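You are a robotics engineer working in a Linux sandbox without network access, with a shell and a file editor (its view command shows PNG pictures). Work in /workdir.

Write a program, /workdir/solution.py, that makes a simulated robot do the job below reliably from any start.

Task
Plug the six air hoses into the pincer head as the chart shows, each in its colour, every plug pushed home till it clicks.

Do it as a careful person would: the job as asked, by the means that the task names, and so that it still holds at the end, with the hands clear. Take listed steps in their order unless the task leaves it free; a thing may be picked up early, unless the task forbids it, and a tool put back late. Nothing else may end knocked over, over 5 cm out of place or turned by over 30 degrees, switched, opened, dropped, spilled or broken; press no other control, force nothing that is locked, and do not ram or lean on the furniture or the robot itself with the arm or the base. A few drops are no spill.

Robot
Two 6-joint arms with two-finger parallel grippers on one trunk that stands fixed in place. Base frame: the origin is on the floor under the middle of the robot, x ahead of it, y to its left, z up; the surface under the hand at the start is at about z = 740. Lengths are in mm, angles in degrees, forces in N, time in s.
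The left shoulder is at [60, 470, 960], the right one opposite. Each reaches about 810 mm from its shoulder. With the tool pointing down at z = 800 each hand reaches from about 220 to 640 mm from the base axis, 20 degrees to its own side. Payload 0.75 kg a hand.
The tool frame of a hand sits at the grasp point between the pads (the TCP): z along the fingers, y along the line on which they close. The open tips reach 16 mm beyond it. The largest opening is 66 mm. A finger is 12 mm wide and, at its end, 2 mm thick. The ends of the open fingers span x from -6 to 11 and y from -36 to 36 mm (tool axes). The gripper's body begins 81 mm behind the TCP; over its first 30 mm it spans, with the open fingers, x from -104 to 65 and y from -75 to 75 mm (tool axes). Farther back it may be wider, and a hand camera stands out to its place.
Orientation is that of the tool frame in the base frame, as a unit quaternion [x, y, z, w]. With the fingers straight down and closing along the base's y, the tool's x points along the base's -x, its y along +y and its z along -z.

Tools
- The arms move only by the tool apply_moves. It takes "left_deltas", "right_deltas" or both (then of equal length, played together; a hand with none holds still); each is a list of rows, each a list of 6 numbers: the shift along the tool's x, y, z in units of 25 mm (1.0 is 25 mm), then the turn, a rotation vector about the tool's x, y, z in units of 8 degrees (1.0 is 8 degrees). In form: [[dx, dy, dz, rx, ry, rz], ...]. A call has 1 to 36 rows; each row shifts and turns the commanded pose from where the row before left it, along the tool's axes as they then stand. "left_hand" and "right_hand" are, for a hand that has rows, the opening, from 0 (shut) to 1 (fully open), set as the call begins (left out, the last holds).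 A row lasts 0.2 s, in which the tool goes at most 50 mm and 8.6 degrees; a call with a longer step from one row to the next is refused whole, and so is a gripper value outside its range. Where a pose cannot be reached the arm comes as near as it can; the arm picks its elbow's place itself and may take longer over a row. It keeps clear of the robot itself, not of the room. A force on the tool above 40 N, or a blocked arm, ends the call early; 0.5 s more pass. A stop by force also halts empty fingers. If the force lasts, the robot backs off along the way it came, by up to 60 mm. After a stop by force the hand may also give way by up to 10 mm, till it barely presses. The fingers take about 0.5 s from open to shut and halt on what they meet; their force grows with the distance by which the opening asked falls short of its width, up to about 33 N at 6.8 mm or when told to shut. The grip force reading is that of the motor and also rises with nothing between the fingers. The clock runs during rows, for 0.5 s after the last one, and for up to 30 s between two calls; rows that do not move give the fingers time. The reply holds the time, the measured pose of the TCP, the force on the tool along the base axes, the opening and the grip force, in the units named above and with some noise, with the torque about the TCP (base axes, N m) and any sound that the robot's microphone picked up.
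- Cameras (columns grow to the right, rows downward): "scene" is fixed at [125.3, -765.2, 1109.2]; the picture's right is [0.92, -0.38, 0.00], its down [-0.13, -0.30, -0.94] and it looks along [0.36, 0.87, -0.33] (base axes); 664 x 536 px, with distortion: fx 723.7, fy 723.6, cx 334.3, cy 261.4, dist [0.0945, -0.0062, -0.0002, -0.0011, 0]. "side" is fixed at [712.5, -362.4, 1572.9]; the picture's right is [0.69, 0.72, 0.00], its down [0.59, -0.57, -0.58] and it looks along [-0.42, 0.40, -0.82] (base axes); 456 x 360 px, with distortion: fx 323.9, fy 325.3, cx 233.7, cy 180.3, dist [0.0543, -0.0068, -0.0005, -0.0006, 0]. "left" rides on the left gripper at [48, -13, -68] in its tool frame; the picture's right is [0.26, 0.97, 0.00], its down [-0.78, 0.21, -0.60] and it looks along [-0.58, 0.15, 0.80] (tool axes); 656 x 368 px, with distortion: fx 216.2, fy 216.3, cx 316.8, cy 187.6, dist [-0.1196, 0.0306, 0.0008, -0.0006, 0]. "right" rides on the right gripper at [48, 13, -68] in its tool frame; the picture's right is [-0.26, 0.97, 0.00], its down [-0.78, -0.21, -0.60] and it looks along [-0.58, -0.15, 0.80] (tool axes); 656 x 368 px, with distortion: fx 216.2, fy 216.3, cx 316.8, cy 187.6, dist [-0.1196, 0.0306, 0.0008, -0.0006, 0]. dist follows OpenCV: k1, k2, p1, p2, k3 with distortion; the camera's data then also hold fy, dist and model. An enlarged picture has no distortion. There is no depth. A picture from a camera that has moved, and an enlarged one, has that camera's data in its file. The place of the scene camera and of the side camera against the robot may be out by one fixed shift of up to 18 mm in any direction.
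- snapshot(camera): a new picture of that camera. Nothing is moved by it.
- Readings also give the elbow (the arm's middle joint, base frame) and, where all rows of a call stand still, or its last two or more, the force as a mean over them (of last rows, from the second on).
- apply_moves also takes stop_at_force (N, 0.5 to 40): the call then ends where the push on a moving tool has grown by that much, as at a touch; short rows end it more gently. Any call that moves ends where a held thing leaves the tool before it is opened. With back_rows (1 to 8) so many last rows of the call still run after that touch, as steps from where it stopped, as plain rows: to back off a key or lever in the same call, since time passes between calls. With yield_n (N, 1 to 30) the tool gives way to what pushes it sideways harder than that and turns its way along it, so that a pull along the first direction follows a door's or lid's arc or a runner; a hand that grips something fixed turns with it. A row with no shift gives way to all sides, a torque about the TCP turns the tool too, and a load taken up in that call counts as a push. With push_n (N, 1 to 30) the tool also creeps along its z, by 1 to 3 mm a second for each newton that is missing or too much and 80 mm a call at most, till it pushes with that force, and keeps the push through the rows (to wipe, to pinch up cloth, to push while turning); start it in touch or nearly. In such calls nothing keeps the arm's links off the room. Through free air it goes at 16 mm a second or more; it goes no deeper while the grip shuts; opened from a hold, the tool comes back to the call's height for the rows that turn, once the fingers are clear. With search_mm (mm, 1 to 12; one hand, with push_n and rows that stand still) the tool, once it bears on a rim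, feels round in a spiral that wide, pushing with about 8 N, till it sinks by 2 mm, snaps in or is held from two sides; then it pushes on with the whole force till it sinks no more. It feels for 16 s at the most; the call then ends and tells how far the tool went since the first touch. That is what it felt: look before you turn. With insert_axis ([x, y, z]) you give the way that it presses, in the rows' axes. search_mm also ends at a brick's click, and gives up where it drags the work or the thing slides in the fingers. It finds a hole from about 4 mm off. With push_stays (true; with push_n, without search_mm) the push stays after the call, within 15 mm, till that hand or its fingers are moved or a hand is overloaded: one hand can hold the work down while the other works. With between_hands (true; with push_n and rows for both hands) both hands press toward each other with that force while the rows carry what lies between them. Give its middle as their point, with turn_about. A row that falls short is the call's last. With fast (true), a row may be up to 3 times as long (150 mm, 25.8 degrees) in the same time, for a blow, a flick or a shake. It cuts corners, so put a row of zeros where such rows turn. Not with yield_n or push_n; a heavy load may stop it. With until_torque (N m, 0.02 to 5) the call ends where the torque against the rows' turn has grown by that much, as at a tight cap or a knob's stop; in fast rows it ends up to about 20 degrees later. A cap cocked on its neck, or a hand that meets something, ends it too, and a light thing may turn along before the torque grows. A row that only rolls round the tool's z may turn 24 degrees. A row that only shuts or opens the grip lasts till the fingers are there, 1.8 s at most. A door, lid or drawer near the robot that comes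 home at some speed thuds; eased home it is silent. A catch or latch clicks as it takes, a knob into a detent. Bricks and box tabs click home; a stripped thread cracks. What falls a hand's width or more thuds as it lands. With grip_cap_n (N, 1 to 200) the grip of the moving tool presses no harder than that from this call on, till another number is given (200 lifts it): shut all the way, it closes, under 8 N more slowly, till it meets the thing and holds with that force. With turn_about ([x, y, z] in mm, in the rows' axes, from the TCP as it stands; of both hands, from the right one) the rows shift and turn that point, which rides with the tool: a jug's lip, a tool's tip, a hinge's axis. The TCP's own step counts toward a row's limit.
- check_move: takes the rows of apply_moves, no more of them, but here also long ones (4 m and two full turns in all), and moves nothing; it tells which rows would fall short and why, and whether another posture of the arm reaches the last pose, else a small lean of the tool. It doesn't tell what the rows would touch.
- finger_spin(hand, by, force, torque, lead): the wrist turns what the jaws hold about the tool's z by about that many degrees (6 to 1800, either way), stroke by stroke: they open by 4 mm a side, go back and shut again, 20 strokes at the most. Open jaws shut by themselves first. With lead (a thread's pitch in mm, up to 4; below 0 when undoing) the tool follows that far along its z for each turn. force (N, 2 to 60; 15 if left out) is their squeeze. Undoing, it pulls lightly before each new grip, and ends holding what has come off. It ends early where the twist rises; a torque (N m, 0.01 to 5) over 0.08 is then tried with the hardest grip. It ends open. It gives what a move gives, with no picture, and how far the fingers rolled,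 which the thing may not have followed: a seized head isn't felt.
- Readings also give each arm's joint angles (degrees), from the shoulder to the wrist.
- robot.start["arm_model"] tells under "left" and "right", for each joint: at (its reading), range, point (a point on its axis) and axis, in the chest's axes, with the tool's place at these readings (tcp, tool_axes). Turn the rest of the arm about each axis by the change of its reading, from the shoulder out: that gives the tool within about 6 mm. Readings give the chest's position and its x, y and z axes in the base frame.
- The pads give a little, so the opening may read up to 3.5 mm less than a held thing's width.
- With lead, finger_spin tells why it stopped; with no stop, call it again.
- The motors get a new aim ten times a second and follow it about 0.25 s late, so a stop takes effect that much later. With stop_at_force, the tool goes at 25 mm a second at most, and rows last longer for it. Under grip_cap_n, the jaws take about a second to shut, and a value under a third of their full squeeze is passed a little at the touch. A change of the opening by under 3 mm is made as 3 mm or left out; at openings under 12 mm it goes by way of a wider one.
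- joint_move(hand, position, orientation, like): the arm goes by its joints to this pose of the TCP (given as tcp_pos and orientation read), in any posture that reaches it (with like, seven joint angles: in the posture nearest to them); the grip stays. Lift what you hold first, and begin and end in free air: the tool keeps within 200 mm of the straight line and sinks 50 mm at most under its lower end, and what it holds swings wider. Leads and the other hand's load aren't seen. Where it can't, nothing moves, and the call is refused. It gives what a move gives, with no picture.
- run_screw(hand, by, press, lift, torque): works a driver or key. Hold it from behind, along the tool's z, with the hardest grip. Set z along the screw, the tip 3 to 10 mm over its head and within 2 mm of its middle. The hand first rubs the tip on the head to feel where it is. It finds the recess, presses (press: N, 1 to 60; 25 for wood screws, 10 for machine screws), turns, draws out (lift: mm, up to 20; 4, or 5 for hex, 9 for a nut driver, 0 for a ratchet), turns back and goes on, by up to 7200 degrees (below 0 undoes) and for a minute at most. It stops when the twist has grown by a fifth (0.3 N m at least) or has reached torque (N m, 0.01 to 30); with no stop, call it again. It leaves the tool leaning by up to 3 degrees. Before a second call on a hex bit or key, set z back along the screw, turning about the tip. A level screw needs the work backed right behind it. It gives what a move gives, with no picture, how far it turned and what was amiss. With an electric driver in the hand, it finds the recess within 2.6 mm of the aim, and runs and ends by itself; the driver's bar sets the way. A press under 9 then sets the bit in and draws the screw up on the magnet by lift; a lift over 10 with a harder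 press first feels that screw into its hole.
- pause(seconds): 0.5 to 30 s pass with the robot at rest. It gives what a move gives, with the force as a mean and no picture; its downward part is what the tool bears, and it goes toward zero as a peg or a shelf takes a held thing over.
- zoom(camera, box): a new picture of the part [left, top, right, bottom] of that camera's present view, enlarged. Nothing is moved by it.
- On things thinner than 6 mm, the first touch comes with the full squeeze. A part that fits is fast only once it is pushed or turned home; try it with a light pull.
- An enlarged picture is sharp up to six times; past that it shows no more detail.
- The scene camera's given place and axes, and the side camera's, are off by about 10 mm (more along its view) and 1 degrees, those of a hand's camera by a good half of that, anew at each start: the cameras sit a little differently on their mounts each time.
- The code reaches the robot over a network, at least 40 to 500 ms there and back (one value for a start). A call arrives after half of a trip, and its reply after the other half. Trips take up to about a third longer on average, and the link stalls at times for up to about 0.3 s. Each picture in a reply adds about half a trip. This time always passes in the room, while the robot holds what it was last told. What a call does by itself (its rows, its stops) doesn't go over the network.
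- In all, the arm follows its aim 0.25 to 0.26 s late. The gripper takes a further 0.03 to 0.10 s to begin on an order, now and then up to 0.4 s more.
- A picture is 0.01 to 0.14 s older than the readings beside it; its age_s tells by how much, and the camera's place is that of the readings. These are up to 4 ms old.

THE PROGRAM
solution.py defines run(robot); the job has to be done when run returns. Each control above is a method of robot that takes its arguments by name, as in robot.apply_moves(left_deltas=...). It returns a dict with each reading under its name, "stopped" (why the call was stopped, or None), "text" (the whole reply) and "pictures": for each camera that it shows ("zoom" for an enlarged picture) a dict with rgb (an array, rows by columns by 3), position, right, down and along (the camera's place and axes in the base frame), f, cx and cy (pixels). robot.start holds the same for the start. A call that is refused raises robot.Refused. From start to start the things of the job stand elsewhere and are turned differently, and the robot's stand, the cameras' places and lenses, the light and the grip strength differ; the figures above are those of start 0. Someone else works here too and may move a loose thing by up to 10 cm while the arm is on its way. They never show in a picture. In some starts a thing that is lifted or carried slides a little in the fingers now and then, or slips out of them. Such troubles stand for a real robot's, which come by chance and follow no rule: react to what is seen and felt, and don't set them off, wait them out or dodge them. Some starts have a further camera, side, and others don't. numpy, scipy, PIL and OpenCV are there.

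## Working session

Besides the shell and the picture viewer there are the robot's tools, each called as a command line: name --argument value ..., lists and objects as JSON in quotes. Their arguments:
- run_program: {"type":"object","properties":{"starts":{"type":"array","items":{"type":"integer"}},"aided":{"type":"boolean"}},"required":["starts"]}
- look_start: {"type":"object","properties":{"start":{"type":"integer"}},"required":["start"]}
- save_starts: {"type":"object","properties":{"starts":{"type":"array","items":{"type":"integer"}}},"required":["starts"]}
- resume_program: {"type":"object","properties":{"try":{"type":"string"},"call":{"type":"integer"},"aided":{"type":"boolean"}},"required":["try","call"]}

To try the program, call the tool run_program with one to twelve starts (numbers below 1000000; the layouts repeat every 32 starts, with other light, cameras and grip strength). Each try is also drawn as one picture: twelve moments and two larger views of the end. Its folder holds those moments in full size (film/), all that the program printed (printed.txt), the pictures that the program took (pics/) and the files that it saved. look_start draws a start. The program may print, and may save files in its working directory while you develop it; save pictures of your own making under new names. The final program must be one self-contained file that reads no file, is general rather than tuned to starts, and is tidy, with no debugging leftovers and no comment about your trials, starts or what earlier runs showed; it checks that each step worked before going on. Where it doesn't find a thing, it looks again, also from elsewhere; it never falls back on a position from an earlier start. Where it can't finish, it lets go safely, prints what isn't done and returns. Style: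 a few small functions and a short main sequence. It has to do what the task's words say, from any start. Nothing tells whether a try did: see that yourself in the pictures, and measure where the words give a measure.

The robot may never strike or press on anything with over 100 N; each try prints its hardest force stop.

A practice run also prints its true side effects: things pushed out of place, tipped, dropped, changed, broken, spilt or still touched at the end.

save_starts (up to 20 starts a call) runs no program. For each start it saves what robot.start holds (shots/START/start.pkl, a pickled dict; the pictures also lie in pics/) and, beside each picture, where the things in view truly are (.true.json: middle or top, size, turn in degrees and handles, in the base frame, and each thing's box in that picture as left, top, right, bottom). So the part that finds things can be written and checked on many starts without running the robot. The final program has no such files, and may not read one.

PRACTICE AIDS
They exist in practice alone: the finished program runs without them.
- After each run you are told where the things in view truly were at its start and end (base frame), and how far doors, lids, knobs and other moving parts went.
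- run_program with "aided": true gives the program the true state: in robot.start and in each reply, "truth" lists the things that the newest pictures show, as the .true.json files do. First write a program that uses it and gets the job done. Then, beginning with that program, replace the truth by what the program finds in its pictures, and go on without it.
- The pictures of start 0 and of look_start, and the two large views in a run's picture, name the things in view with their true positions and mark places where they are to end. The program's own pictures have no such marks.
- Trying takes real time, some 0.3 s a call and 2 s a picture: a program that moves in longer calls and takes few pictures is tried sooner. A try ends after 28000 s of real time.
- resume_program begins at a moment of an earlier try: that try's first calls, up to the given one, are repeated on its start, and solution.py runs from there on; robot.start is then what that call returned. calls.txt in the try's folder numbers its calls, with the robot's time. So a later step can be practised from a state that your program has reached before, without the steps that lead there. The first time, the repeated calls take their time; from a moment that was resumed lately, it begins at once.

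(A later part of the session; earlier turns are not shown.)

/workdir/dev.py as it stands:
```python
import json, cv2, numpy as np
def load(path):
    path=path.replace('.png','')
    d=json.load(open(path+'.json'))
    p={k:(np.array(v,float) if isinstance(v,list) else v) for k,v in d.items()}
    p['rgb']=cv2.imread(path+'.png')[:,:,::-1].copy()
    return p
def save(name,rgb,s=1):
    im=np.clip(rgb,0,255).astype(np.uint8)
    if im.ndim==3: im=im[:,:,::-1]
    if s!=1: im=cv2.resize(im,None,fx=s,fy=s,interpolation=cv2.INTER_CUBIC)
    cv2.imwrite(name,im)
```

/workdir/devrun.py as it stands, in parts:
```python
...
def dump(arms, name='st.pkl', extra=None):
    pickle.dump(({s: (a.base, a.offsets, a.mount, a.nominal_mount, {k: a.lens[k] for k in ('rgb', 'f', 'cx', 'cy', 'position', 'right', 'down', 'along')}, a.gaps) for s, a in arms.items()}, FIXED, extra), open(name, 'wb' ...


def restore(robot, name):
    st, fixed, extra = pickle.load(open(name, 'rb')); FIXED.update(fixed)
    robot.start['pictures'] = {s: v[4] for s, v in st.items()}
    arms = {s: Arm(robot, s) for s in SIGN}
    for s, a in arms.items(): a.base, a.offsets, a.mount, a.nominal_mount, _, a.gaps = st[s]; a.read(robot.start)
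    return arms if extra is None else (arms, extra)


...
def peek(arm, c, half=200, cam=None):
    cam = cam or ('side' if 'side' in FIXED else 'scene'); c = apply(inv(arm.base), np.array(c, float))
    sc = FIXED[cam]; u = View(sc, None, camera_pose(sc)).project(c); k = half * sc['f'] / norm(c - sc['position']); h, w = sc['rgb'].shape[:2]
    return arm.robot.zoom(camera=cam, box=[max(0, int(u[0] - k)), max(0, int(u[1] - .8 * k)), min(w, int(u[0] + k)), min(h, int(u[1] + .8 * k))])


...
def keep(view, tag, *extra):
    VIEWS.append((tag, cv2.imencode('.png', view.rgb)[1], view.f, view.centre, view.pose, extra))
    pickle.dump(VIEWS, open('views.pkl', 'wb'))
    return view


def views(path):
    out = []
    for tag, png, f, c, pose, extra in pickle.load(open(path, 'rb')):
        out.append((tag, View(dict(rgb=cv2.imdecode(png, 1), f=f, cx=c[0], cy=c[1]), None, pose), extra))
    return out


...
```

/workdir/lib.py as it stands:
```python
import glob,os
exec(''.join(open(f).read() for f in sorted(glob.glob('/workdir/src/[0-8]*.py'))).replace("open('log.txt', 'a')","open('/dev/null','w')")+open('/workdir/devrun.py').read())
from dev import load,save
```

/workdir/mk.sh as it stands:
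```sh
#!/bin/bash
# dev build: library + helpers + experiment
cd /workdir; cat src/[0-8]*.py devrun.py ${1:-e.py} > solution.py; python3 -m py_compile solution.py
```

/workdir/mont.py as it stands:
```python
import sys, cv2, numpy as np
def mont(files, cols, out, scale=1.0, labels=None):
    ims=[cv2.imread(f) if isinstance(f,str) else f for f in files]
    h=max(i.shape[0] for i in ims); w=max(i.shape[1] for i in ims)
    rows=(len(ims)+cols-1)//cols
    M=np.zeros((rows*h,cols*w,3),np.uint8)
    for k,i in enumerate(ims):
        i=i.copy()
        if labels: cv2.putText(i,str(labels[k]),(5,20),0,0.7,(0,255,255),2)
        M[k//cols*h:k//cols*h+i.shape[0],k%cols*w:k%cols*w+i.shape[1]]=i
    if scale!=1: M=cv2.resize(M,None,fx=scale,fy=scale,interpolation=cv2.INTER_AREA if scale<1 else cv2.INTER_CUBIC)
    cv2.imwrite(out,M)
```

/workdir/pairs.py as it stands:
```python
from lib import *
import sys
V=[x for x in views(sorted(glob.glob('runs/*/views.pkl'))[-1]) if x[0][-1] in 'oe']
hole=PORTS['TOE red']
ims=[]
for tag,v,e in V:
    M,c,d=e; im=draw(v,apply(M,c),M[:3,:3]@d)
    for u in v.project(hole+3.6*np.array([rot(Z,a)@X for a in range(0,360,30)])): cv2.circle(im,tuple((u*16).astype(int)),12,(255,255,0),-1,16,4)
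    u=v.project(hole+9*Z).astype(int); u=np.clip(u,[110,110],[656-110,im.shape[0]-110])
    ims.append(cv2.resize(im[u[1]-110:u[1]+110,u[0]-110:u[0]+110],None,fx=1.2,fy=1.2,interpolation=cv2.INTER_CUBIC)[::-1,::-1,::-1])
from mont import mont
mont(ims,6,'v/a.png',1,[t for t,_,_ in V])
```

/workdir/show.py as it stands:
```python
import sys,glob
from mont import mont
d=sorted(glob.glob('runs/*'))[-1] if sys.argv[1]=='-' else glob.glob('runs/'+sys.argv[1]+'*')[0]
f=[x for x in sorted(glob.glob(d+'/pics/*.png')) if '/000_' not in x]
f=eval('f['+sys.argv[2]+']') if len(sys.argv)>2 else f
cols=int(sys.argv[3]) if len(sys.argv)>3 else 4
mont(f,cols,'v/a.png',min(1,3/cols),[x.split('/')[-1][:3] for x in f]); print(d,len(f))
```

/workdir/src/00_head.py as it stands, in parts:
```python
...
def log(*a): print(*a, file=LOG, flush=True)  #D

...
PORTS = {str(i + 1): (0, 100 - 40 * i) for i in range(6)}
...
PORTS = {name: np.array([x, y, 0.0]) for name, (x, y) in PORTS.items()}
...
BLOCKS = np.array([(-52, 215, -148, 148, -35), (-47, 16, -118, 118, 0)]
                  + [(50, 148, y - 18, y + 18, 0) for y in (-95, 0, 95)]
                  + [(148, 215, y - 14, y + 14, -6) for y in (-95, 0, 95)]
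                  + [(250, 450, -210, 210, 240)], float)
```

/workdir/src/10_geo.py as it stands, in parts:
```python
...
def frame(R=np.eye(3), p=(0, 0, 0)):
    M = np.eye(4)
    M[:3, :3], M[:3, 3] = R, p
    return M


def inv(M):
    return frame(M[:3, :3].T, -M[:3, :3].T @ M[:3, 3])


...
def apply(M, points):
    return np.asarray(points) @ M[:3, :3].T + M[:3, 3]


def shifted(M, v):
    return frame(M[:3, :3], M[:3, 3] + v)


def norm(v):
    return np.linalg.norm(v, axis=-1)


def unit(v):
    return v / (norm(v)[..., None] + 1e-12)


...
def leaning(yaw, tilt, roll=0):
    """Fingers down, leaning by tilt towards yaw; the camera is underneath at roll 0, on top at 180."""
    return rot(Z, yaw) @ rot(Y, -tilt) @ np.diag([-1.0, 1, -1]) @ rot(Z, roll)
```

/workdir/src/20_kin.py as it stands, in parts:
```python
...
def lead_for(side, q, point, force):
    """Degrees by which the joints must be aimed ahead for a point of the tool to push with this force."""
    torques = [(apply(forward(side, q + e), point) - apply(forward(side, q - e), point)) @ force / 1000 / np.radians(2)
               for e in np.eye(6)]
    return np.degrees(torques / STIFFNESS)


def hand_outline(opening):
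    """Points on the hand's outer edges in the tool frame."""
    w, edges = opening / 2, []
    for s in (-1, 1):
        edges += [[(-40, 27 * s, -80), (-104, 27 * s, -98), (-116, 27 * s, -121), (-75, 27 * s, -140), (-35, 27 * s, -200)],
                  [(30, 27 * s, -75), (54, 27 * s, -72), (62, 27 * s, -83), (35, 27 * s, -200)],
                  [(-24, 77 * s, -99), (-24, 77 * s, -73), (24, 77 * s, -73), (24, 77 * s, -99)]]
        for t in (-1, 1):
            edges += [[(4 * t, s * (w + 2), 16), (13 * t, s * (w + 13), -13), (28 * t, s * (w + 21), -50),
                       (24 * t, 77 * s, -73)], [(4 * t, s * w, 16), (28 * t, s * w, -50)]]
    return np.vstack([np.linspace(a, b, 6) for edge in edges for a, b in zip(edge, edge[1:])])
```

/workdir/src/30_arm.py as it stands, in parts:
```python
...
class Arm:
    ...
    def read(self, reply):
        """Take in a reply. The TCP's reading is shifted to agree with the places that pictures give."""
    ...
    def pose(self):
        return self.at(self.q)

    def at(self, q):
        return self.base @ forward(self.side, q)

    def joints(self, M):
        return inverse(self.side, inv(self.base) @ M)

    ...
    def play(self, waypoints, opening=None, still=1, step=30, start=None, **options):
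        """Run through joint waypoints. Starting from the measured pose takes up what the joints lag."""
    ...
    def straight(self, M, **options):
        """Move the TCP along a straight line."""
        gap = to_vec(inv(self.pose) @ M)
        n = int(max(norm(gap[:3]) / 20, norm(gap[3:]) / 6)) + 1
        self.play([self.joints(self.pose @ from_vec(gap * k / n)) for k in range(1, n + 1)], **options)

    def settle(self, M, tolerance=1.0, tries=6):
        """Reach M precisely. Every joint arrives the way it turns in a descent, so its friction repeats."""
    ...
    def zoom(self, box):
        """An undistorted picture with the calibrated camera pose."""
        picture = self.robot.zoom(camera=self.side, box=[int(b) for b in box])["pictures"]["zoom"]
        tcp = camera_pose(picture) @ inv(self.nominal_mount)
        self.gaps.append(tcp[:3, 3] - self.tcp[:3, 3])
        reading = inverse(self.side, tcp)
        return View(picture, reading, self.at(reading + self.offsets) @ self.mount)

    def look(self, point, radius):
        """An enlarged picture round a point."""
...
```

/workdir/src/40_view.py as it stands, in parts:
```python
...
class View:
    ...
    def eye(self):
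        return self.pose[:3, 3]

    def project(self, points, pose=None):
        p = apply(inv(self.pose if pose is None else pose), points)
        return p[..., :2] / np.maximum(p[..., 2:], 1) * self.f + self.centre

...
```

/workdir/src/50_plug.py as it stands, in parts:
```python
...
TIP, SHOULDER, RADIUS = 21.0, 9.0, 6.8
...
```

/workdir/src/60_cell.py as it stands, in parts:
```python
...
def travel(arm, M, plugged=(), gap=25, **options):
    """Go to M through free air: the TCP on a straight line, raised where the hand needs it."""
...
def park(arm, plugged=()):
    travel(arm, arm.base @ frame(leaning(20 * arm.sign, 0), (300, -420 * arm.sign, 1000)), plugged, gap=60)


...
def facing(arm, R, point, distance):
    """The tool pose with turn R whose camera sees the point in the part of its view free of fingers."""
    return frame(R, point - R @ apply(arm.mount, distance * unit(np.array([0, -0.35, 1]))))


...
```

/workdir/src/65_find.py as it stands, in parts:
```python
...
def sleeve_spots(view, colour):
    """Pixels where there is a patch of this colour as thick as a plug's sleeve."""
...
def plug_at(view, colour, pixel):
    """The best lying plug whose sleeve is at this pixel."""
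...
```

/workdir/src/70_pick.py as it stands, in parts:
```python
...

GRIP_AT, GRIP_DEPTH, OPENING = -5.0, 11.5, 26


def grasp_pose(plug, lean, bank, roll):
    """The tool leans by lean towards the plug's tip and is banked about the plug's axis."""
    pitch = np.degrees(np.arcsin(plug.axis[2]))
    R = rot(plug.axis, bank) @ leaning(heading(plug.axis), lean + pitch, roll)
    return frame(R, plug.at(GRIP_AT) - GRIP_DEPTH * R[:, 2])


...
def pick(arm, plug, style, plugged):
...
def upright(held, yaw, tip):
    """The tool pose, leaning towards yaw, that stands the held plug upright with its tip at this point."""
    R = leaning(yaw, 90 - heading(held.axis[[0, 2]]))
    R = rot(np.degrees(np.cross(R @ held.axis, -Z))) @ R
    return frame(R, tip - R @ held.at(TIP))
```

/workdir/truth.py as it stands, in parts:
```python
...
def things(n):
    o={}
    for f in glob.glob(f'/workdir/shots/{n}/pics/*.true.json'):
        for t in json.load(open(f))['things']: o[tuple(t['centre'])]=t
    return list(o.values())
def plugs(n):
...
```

View /workdir/v/a.png

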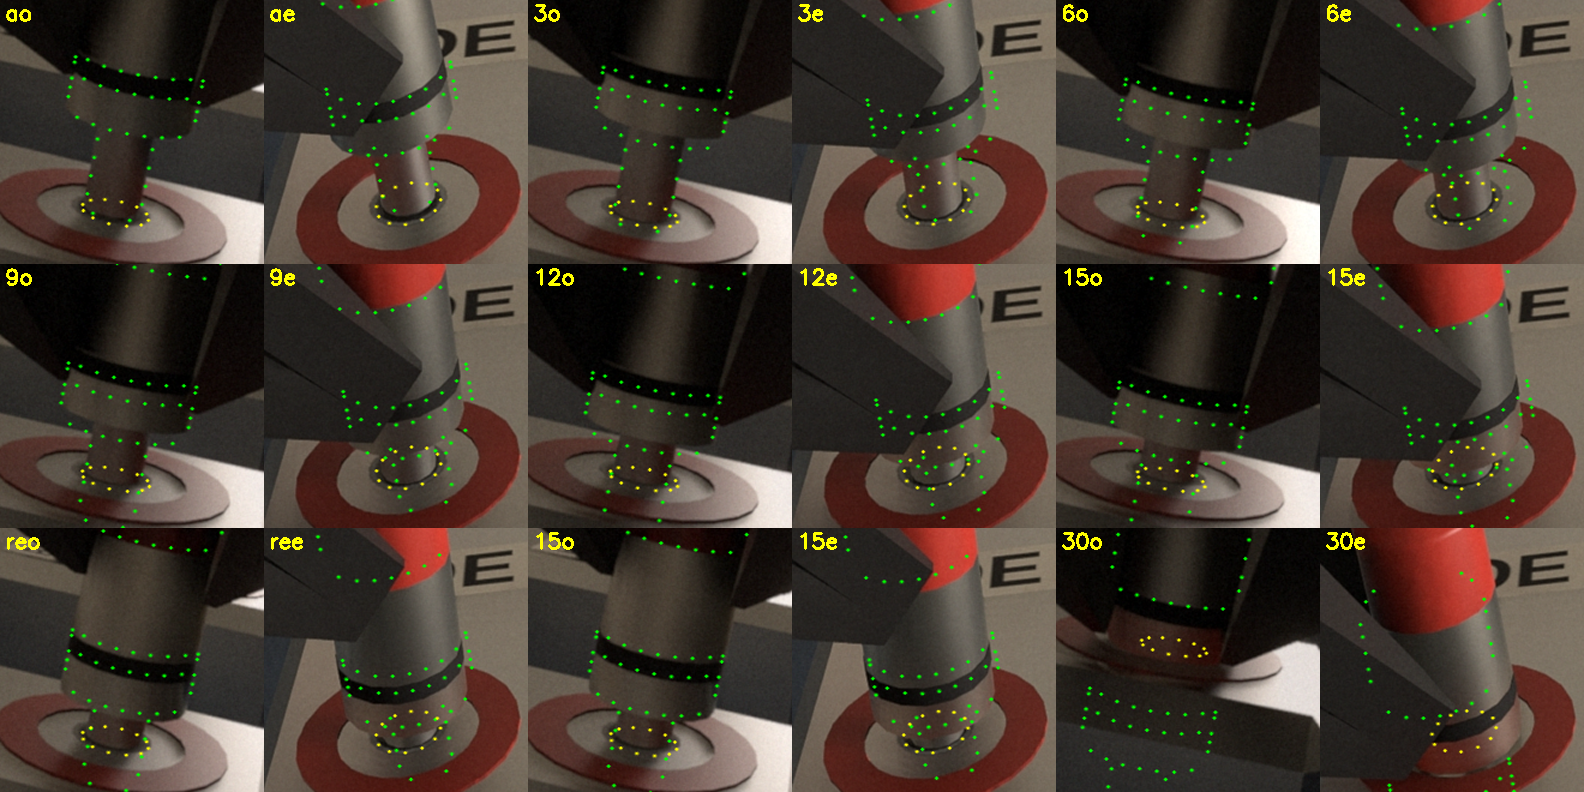

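```bash
cd /workdir && cat truth.py; cat > t.py <<'E'
from lib import *
V=[x for x in views('runs/024_start6/views.pkl') if x[0] in('ae','ree')]
ims=[]
for tag,v,e in V:
    M=e[0]; im=cv2.resize((255*(v.rgb/255)**.6).astype(np.uint8),None,fx=2,fy=2,interpolation=cv2.INTER_CUBIC)
    y=-6.0 if (inv(M)@v.pose)[1,3]<0 else 6.0
    for x in range(-15,21,5):
        for z in range(-14,22,5):
            u=v.project(apply(M,[x,y,z]))*2+.5; cv2.circle(im,tuple(u.astype(int)),2,(255,255,0) if (x,z)!=(0,16) else (255,0,0),-1)
    print((inv(M)@v.pose)[:3,3], v.project(apply(M,[[0,y,16],[10,y,16]])))
    ims.append(im[::-1,250:1100][:,::-1,::-1])
cv2.imwrite('v/a.png',np.hstack(ims))
E
python3 t.py
```

```text
import json,glob,numpy as np
def things(n):
    o={}
    for f in glob.glob(f'/workdir/shots/{n}/pics/*.true.json'):
        for t in json.load(open(f))['things']: o[tuple(t['centre'])]=t
    return list(o.values())
def plugs(n):
    th=things(n); hs=[t for t in th if 'air' in t['name']]; o=[]
    for t in th:
        if 'plug' in t['name']:
            c=np.array(t['centre']); y=np.radians(t['yaw']); d=np.array([np.sin(y),-np.cos(y),0])
            hh=min(hs,key=lambda h:np.linalg.norm(np.array(h['centre'])-c)); side='left' if hh['centre'][1]>c[1] else 'right'
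            if (d[1]>0)!=(side=='right'): d=-d
            o.append((side,t['name'].split()[0],c,d))
    return o
[ -71.  -128.7  -11.2] [[315.6 254.5]
 [356.1 194.1]]
[ -67.5 -128.6   -9.7] [[304.8 281.7]
 [345.  220.2]]
```

View /workdir/v/a.png

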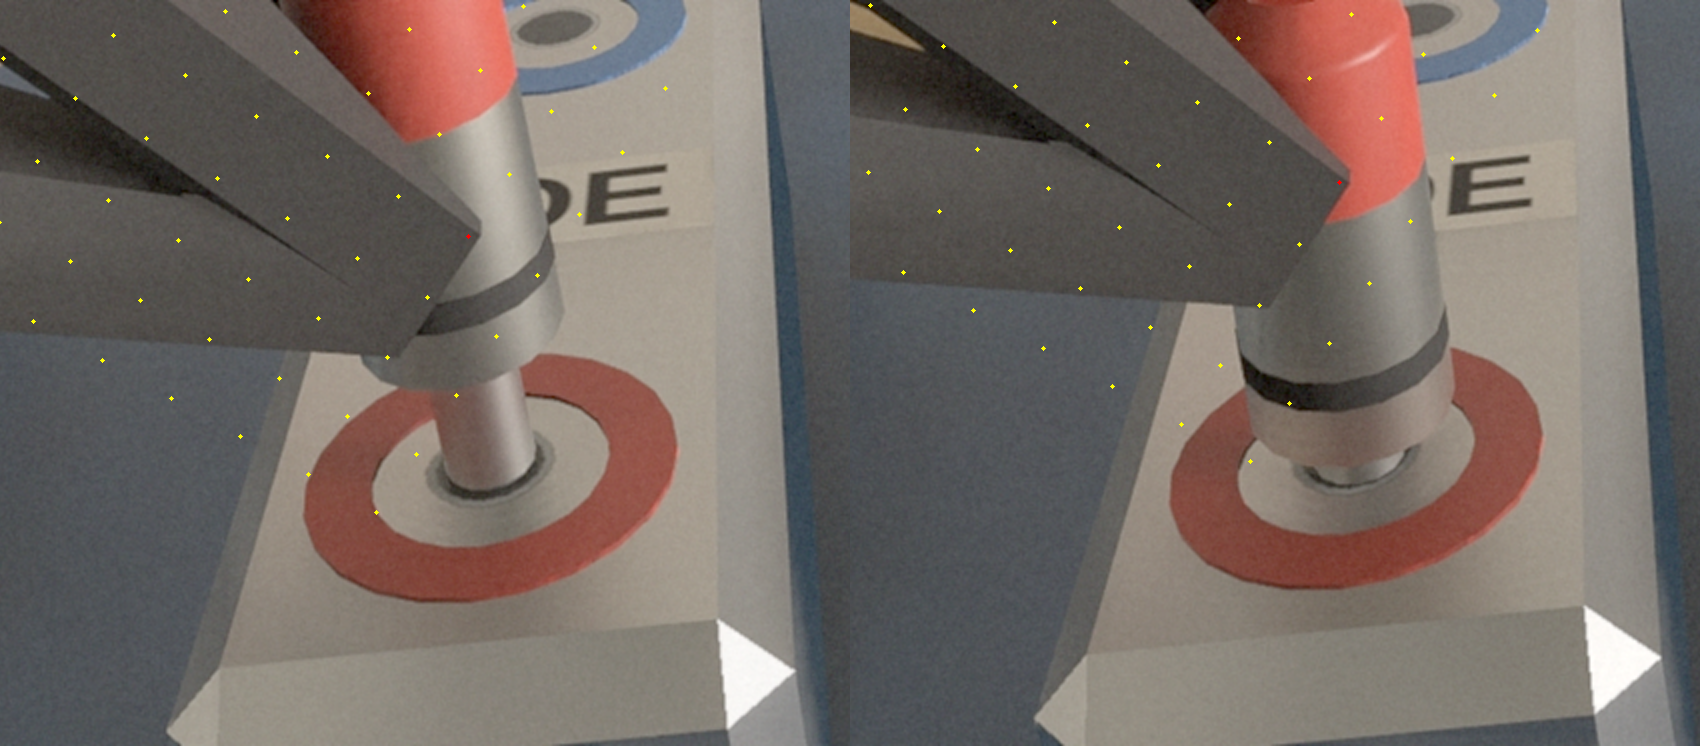

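```bash
cd /workdir && cat > t.py <<'E'
from lib import *
from truth import *
print({t['name'] for t in things(6)}); print([t for t in things(6) if 'hose' not in t['name']][:3])
print(open('base.py').read()[:600]); print(open('m1.py').read()[:1200])
E
python3 t.py; ls old v
```

```text
{'blue hose plug', 'blue air hose', 'red air hose', 'red hose plug'}
[]
import numpy as np, cv2, pickle, time
from scipy.spatial.transform import Rotation as Rot
def pose(r, h):
    return np.array(r[h+'_tcp_pos'],float), Rot.from_quat(r[h+'_orientation']).as_matrix()
def rows_to(p0,R0,p1,R1,step=30.,turn=7.,n=None):
    rv=Rot.from_matrix(R0.T@R1).as_rotvec()
    if n is None: n=int(max(1,np.ceil(np.linalg.norm(p1-p0)/step),np.ceil(np.degrees(np.linalg.norm(rv))/turn)))
    out=[];R=R0
    for i in range(n):
        out.append(list(R.T@(p1-p0)/n/25)+list(np.degrees(rv)/n/8))
        R=R@Rot.from_rotvec(rv/n).as_matrix()
    return out
DOWN=np.diag([-1.,1,-1])
def
from dev import *
from mont import mont
import glob
out=[]
fs=sorted(glob.glob('runs/004_start0/pics/*zoom.png'))
D={}
for f in fs:
    p=load(f); g=cv2.GaussianBlur(p['rgb'].astype(np.float32).max(2),(0,0),0.7)
    cl=cv2.morphologyEx(g,cv2.MORPH_CLOSE,cv2.getStructuringElement(cv2.MORPH_ELLIPSE,(25,25)))
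    m=((g<0.68*cl)&(cl>110)).astype(np.uint8)
    im=p['rgb'].copy(); pts=[]
    for c in cv2.findContours(m,cv2.RETR_LIST,cv2.CHAIN_APPROX_NONE)[0]:
        if len(c)<10: continue
        (x,y),(a,b),t=cv2.fitEllipse(c); A=cv2.contourArea(c)
        if b>30 or a<0.4*b or abs(A/(np.pi*a*b/4)-1)>0.08: continue
        pts.append((x,y,a,b)); cv2.circle(im,(int(x),int(y)),12,(0,255,0),1); cv2.putText(im,str(len(pts)-1),(int(x)+10,int(y)+20),0,.5,(255,255,0),1)
    D[f]=pts; out.append(im[:,:,::-1])
    R=np.array([p['right'],p['down'],p['along']]).T
    s=''
    for x,y,a,b in pts:
        d=R@[(x-p['cx'])/p['f'],(y-p['cy'])/p['f'],1]; t=(775-p['position'][2])/d[2]; s+=' (%.0f,%.0f|%.1f)'%(*(p['position']+t*d)[:2],b*t/p['f'])
    print(f[-12:],s)
mont(out,3,'v/a.png')
from scipy.optimize import least_squares
from scipy.spatial.transform import Rotation as Rot
# rough model: x forwar
old:
cal0.py
exp0.py
kin.py
vis0.py
vis1.py

v:
R.pkl
a.png
b.png
```

```bash
cd /workdir && grep -H "^cal left" runs/*/log.txt | sed 's/runs.//; s/.log.txt:cal left [0-9]*//' | cut -c1-36 | awk '!s[substr($1,5)]++'; cat > t.py <<'E'
from truth import *
np.set_printoptions(suppress=True,precision=0,linewidth=200)
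for n in range(32):
    P=plugs(n); L=np.array([p[2] for p in P if p[0]=='left']); R=np.array([p[2] for p in P if p[0]=='right'])
    print(n,len(P),'x',L[:,0].mean().round(), 'yL',L[:,1].mean().round(),'yR',R[:,1].mean().round(), 'mid',((L[:,1].mean()+R[:,1].mean())/2).round())
E
python3 t.py
```

```text
015_start18 [399.6   6.9 788.5] [-27
015_start6 [340.4 -53.5 783.1] [ 9.6
020_start0 [344.4  46.9 782.5] [-1.3
0 10 x 417.0 yL 278.0 yR -182.0 mid 48.0
1 10 x 458.0 yL 319.0 yR -127.0 mid 96.0
2 10 x 377.0 yL 148.0 yR -301.0 mid -76.0
3 10 x 354.0 yL 198.0 yR -276.0 mid -39.0
4 10 x 400.0 yL 249.0 yR -35.0 mid 107.0
5 10 x 452.0 yL 290.0 yR -158.0 mid 66.0
6 10 x 397.0 yL 188.0 yR -274.0 mid -43.0
7 10 x 368.0 yL 270.0 yR -173.0 mid 49.0
8 10 x 435.0 yL 193.0 yR -234.0 mid -21.0
9 10 x 474.0 yL 155.0 yR -274.0 mid -60.0
10 10 x 407.0 yL 258.0 yR -239.0 mid 9.0
11 10 x 438.0 yL 175.0 yR -268.0 mid -47.0
12 10 x 358.0 yL 256.0 yR -178.0 mid 39.0
13 10 x 402.0 yL 233.0 yR -238.0 mid -2.0
14 10 x 449.0 yL 227.0 yR -184.0 mid 21.0
15 10 x 398.0 yL 95.0 yR -345.0 mid -125.0
16 10 x 401.0 yL 316.0 yR -111.0 mid 103.0
17 10 x 487.0 yL 178.0 yR -269.0 mid -45.0
18 10 x 452.0 yL 198.0 yR -190.0 mid 4.0
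19 10 x 452.0 yL 218.0 yR -248.0 mid -15.0
20 10 x 360.0 yL 225.0 yR -79.0 mid 73.0
21 10 x 465.0 yL 115.0 yR -316.0 mid -101.0
22 10 x 486.0 yL 310.0 yR -128.0 mid 91.0
23 10 x 392.0 yL 318.0 yR -84.0 mid 117.0
24 10 x 464.0 yL 226.0 yR -269.0 mid -22.0
25 10 x 435.0 yL 152.0 yR -248.0 mid -48.0
26 10 x 446.0 yL 234.0 yR -219.0 mid 7.0
27 10 x 432.0 yL 239.0 yR -230.0 mid 5.0
28 10 x 493.0 yL 317.0 yR -139.0 mid 89.0
29 10 x 501.0 yL 284.0 yR -188.0 mid 48.0
30 10 x 424.0 yL 163.0 yR -290.0 mid -63.0
31 10 x 433.0 yL 350.0 yR -105.0 mid 123.0
```

```bash
cd /workdir && ls runs/024_start6/film | tr '\n' ' '; python3 -c "
from mont import mont
import glob
f=sorted(glob.glob('runs/024_start6/film/*'))
mont(f[-2:],2,'v/a.png',1)"
```

```text
00_239s.png 01_239s.png 02_253s.png 03_253s.png 04_266s.png 05_266s.png 06_282s.png 07_282s.png 08_299s.png 09_299s.png 10_300s.png 11_300s.png 
```

View /workdir/v/a.png

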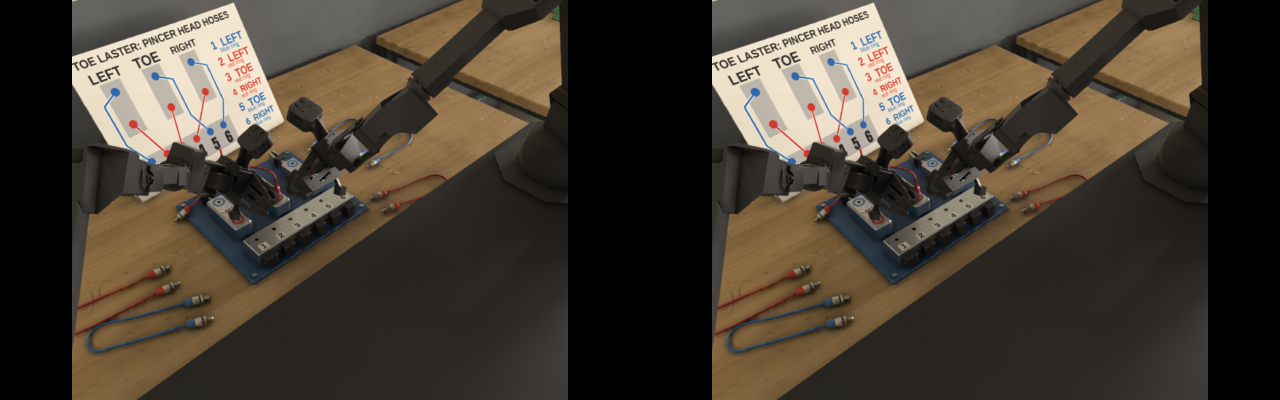

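```bash
cd /workdir && python3 - <<'E'
s=open('src/70_pick.py').read()
s=s.replace('''GRIP_AT, GRIP_DEPTH, OPENING = -5.0, 11.5, 26
''','''FINGER_END, GRIP_AT, OPENING = np.array([4.0, 0, 16.3]), -4.0, 24
''')
s=s.replace('''    return frame(R, plug.at(GRIP_AT) - GRIP_DEPTH * R[:, 2])
''','''    down = unit(R[:, 2] - (R[:, 2] @ plug.axis) * plug.axis)
    depth = RADIUS - 0.3 - 5 * abs(np.sin(np.radians(lean))) - (OPENING / 2 + 2) * abs(np.sin(np.radians(bank)))
    return frame(R, plug.at(GRIP_AT) + depth * down - R @ FINGER_END)
''')
open('src/70_pick.py','w').write(s)
s=open('src/20_kin.py').read()
s=s.replace('''            edges += [[(4 * t, s * (w + 2), 16), (13 * t, s * (w + 13), -13), (28 * t, s * (w + 21), -50),
                       (24 * t, 77 * s, -73)], [(4 * t, s * w, 16), (28 * t, s * w, -50)]]''','''            edges += [[(4 + 5 * t, s * (w + 2), 16), (3 + 13 * t, s * (w + 13), -13), (28 * t, s * (w + 21), -50),
                       (24 * t, 77 * s, -73)], [(4 + 5 * t, s * w, 16), (28 * t, s * w, -50)]]''')
open('src/20_kin.py','w').write(s)
E
cat > src/75_insert.py <<'E'


# ---------------------------------------------------------------- plugging in

def press(arm, M, point, forces, deepest):
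    """Push straight down from the line through M with growing force. Tells whether it snapped."""
    aim, snapped = arm.q, False
    for force in [*forces, 0]:
        sunk = M[2, 3] - arm.pose[2, 3]
        force = 0 if snapped or sunk > deepest else force
        q = arm.joints(shifted(M, -(sunk + (force > 0)) * Z))
        start, aim = aim, q + lead_for(arm.side, q, point, -force * Z)
        arm.play(np.linspace(start, aim, 4)[1:], start=start)
        log('     press', force, 'sunk %.1f' % (M[2, 3] - arm.pose[2, 3]))  #D
        snapped = snapped or "snap" in arm.reply["text"]
        if force == 0:
            return snapped
E
cat > e.py <<'E'


def run(robot):
    arms = restore(robot, '/workdir/runs/021_start6/st.pkl'); arm = arms['left']; eye = arms['right']
    BLOCKS[-1, 0] = 290
    travel(arm, frame(leaning(-90, 42, 180), (50, 360, 150)), still=3)
    v = arm.zoom([90, 0, 566, 268])
    P = [plug_at(v, 'red', u) for u in sleeve_spots(v, 'red')]; P = [p for p in P if p.score > .35]; log(P)
    p = min(P, key=lambda p: norm(p.centre[:2] - [130, 215]))
    held = pick(arm, p, (42, 0, 180), ())
    dump(arms, 'st2.pkl', (held.centre, held.axis))
    travel(eye, frame(leaning(60, 65, 0), (-40, -60, 160)), opening=66, still=3)
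    def shot(tag):
        keep(eye.zoom([110, 0, 530, 236]), tag); peek(arm, [60, 200, 80], 280)
    shot('0')
    for z in (120, 220, 330):
        travel(arm, frame(leaning(-90, 42, 180), (100, 260, z)), still=3); shot(str(z))
    travel(arm, upright(held, -90, np.array([60, 260, 330.])), still=3); shot('up')
    travel(arm, upright(held, -90, np.array([60, 220, 220.])), still=3); shot('up')
    hole = PORTS['TOE red']
    travel(arm, upright(held, -90, hole + 25 * Z), gap=12, still=2); shot('port')
    travel(eye, facing(eye, leaning(15, 42, 0), hole + 10 * Z, 160), opening=66, still=3)
    tip = lambda: apply(arm.pose, held.at(TIP)) - hole
    def both(tag):
        log('TRY', tag, tip(), arm.force, arm.torque, arm.width, 'axis', np.degrees(arm.pose[:2, :3] @ held.axis))
        keep(arm.look(apply(arm.pose, held.at(8)), 40), tag + 'o', arm.pose, held.centre, held.axis); keep(eye.look(hole + 10 * Z, 40), tag + 'e', arm.pose, held.centre, held.axis)
    arm.settle(upright(held, -90, hole + 3 * Z), 0.8, 4); both('a')
    M = upright(held, -90, hole)
    arm.straight(shifted(M, -3 * Z), step=2); both('b')
    press(arm, M, held.at(TIP), (3, 6, 9, 12), 7); both('c')
    depth = -tip()[2]
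    arm.play([], opening=22, still=3)
    corner = np.array([9, 0, 16.3]); R = M[:3, :3]
    N = frame(R, hole + (42 - depth + 4) * Z + 2 * unit(R[:, 2] * [1, 1, 0]) - R @ corner)
    arm.settle(N, 1, 3); arm.play([], opening=0, still=5); both('d')
    log('snap', press(arm, N, corner, (5, 10, 15, 20, 25, 30, 35), 16)); both('f')
    arm.play([], opening=26, still=3); arm.straight(shifted(arm.pose, -70 * R[:, 2])); both('g'); park(arm)
    travel(eye, frame(leaning(60, 65, 0), (-40, -60, 160)), opening=66, still=3); shot('end')
    travel(eye, frame(leaning(20, 50, 0), (0, -100, 160)), opening=66, still=3); shot('end')
E
./mk.sh
```

```text
(no output)
```

resume_program --try "021_start6" --call 73 --aided true

```text
start 6: the program ran to its end; ended at 351 s after 73 calls; force stops 0; side effects: none; picture: runs/025_start6/film.png
truly, at the start (base frame, mm): blue air hose middle [341.0, 289.0, 743.0]; blue hose plug middle [280.0, 208.0, 747.0], turned -25.0 degrees; blue hose plug middle [320.0, 190.0, 747.0], turned -24.0 degrees; red air hose middle [413.0, 308.0, 743.0]; red hose plug middle [376.0, 214.0, 747.0], turned -8.0 degrees; red hose plug middle [420.0, 207.0, 747.0], turned 172.0 degrees; red air hose middle [531.0, 245.0, 743.0]; red hose plug middle [472.0, 164.0, 747.0], turned -23.0 degrees; red hose plug middle [512.0, 146.0, 747.0], turned 156.0 degrees; red air hose middle [255.0, -331.0, 743.0]; red hose plug middle [254.0, -230.0, 747.0], turned 166.0 degrees; red hose plug middle [298.0, -239.0, 747.0], turned 167.0 degrees; blue air hose middle [409.0, -411.0, 743.0]; blue hose plug middle [382.0, -314.0, 747.0], turned 172.0 degrees; blue hose plug middle [426.0, -311.0, 747.0], turned 3.0 degrees; blue air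 hose middle [527.0, -355.0, 743.0]
truly, at the end (base frame, mm): blue air hose middle [341.0, 289.0, 743.0]; blue hose plug middle [280.0, 208.0, 747.0], turned -25.0 degrees; blue hose plug middle [320.0, 190.0, 747.0], turned -24.0 degrees; red air hose middle [413.0, 308.0, 743.0]; red hose plug middle [376.0, 214.0, 747.0], turned -8.0 degrees; red hose plug middle [420.0, 207.0, 747.0], turned 172.0 degrees; red air hose middle [457.0, -5.0, 795.0]; red hose plug middle [404.0, -50.0, 792.0], turned 87.0 degrees; red hose plug middle [420.0, 119.0, 751.0], turned -83.0 degrees; red air hose middle [255.0, -331.0, 743.0]; red hose plug middle [254.0, -230.0, 747.0], turned 166.0 degrees; red hose plug middle [298.0, -239.0, 747.0], turned 167.0 degrees; blue air hose middle [409.0, -411.0, 743.0]; blue hose plug middle [382.0, -314.0, 747.0], turned 172.0 degrees; blue hose plug middle [426.0, -311.0, 747.0], turned 3.0 degrees; blue air hose middle [527.0, -355.0, 743.0]
```

```bash
cd /workdir && grep -E "TRY|held|expect|press|snap" runs/025_start6/log.txt | cut -c1-200; sed -i "s/if x\[0\]\[-1\] in 'oe'/if x[0][-1] in 'oe' and len(x[2])==3 and np.shape(x[2][0])==(4,4)/" pairs.py; python3 pairs.py; cp v/a.png v/b.png; python3 show.py 025 "4:18" 4
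```

```text
expect [ 8.   1.  16.8] [23.6  0.9 30.8]
held [ 8.3 -0.2 17.2] tip [24.2  0.4 31. ] ang 41.1 1.5 [np.float64(0.4), np.float64(0.41), np.float64(0.41)]
held [ 8.3 -0.1 17.8] tip [24.5  0.1 31.1] ang 39.4 0.6 [np.float64(0.39), np.float64(0.4), np.float64(0.41)]
TRY a [-0.6  0.4  3.2] [ 0.  -1.5  1.4] [ 0.   0.1 -0. ] 12.4 axis [-0.2  0. ]
TRY b [-0.1  0.6 -2.5] [-2.5  3.8  4.7] [0.1 0.  0. ] 12.4 axis [-0.3  0.2]
     press 3 sunk 4.3
     press 6 sunk 6.5
     press 9 sunk 7.5
     press 0 sunk 7.5
TRY c [ 0.3 -0.1 -7.5] [-3.4  4.7  5.7] [0.1 0.  0.1] 12.4 axis [-0.1 -0. ]
TRY d [ 1.2 -3.4 17.8] [ 1.2 -0.4  2.3] [-0.   0.  -0.1] 2.1 axis [ 0.3 -0.2]
     press 5 sunk 0.7
     press 10 sunk 2.4
     press 15 sunk 3.9
   l 309.3 p [65.7  6.2 49. ] e [  9.4 -14.   40.9] F [-0.1 -1.  19.8] q [ 46  45  79  66  36 -94] w 2.1  heard: snap
     press 20 sunk 6.8
     press 0 sunk 5.2
snap True
TRY f [-1.6 -4.5 11.9] [-1.   3.1  6.4] [ 0.  -0.1 -0. ] 2.1 axis [-0.3 -0.2]
TRY g [-7.2 47.5 42.1] [ 5.4 -5.5 -4. ] [-0.   0.   0.1] 26.2 axis [-1.1  0.8]
runs/025_start6 14
```

View /workdir/v/b.png

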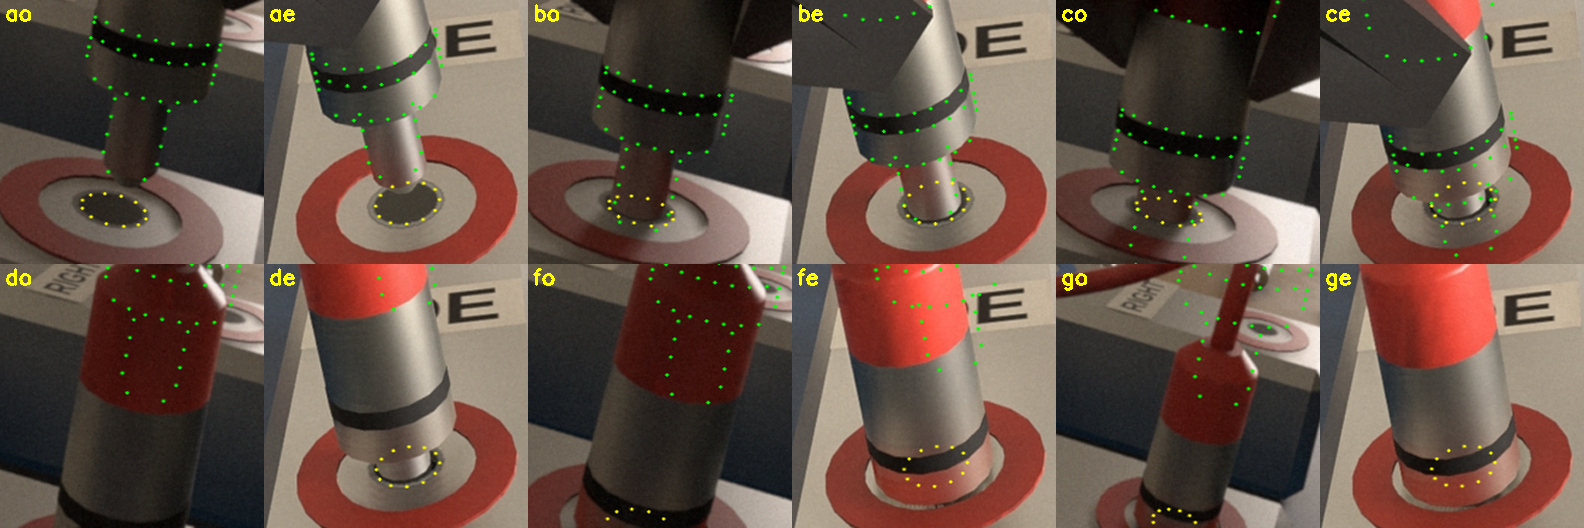

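View /workdir/v/a.png

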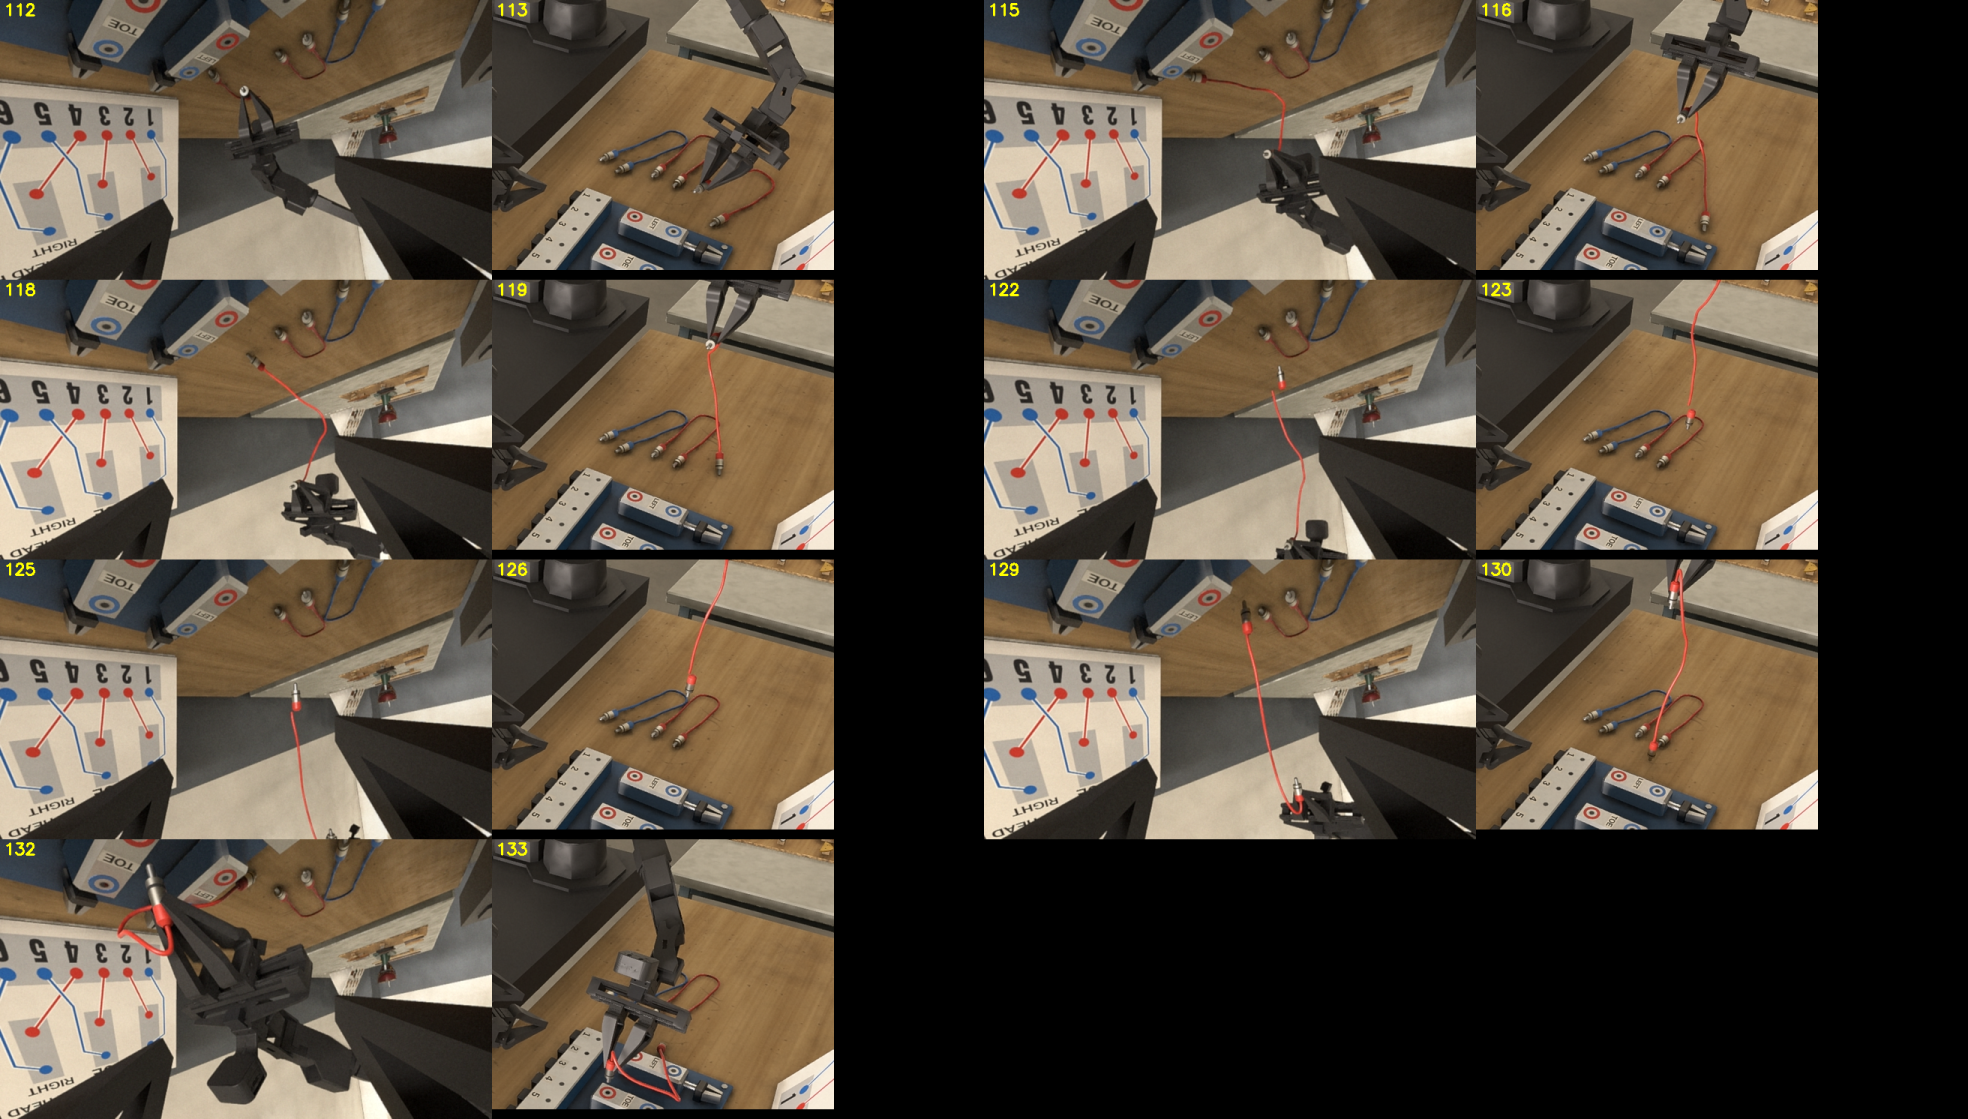

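```bash
cd /workdir && python3 show.py 025 "-4:" 2; cat > t.py <<'E'
from lib import *
V=[v for t,v,e in views('runs/025_start6/views.pkl') if t in ('0','end')]
from mont import mont
mont([v.rgb[...,::-1] for v in V],3,'v/b.png')
E
python3 t.py
```

```text
runs/025_start6 4
```

View /workdir/v/a.png

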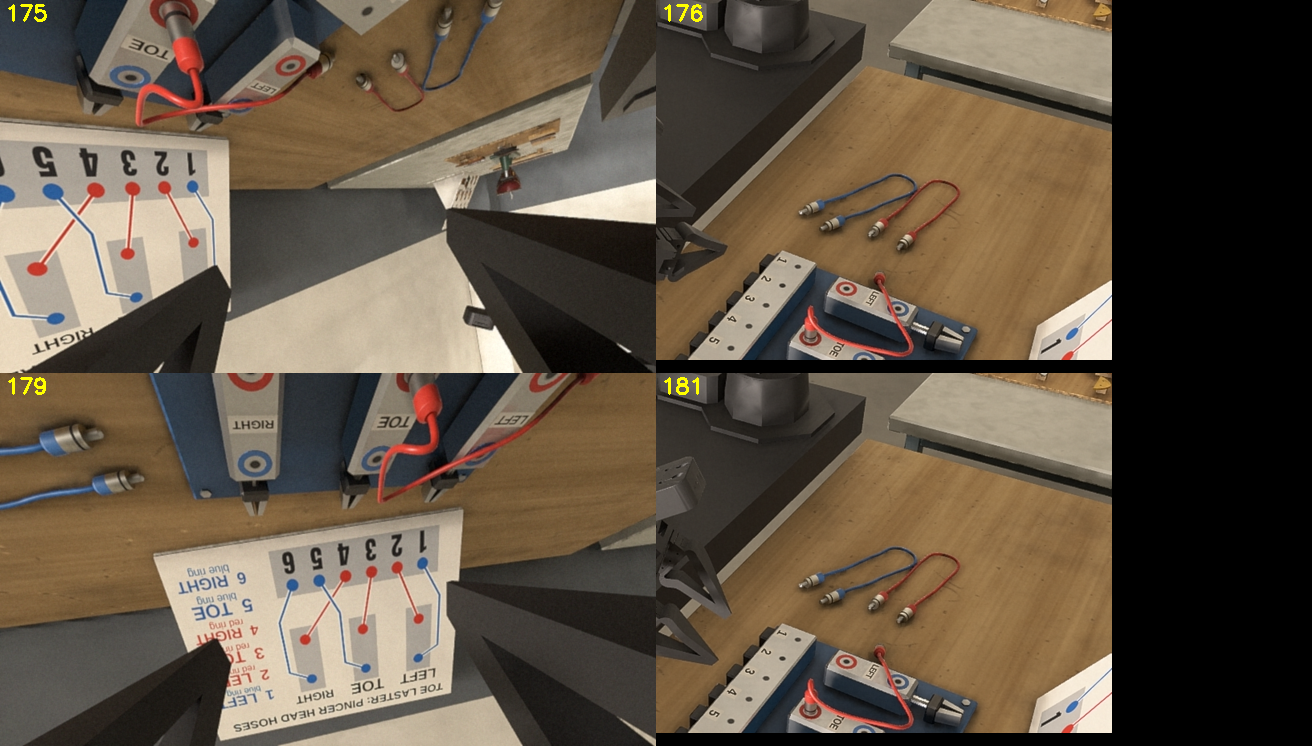

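```bash
cd /workdir && sed -n 74,84p runs/025_start6/calls.txt | tr '\n' ' '; cat > e.py <<'E'


def run(robot):
    arms, (c, d) = restore(robot, '/workdir/runs/021_start6/st.pkl'), (np.array([8.3, -0.1, 17.8]), unit(np.array([.773, 0, .635]))); arm = arms['left']; eye = arms['right']
    BLOCKS[-1, 0] = 290
    spot = np.array([20, 60, 150.])
    travel(eye, facing(eye, leaning(80, 48, 0), spot, 200), opening=66)
    travel(arm, frame(leaning(-70, 80, 180), (100, 260, 400)), step=15)
    travel(arm, frame(leaning(-60, 85, 180), spot + 345 * Z), step=15)
    for k in range(10):
        keep(eye.look(spot, 150), 't%d' % k, robot.pause(seconds=0.5 if k < 6 else 2.3)['time_s'])
    peek(arm, spot + 100 * Z, 350)
    for yaw in (50, 110):
        travel(eye, facing(eye, leaning(yaw, 48, 0), spot, 200), opening=66, still=3); keep(eye.look(spot, 150), 'y%d' % yaw, 0)
    dump(arms, 'st2.pkl', (c, d))
E
./mk.sh
```

```text
74 200.5 s apply_moves 75 201.0 s zoom 76 206.2 s apply_moves 77 206.7 s zoom 78 209.4 s apply_moves 79 211.3 s apply_moves 80 213.5 s apply_moves 81 213.9 s zoom 82 217.2 s apply_moves 83 217.7 s zoom 84 225.8 s apply_moves 
```

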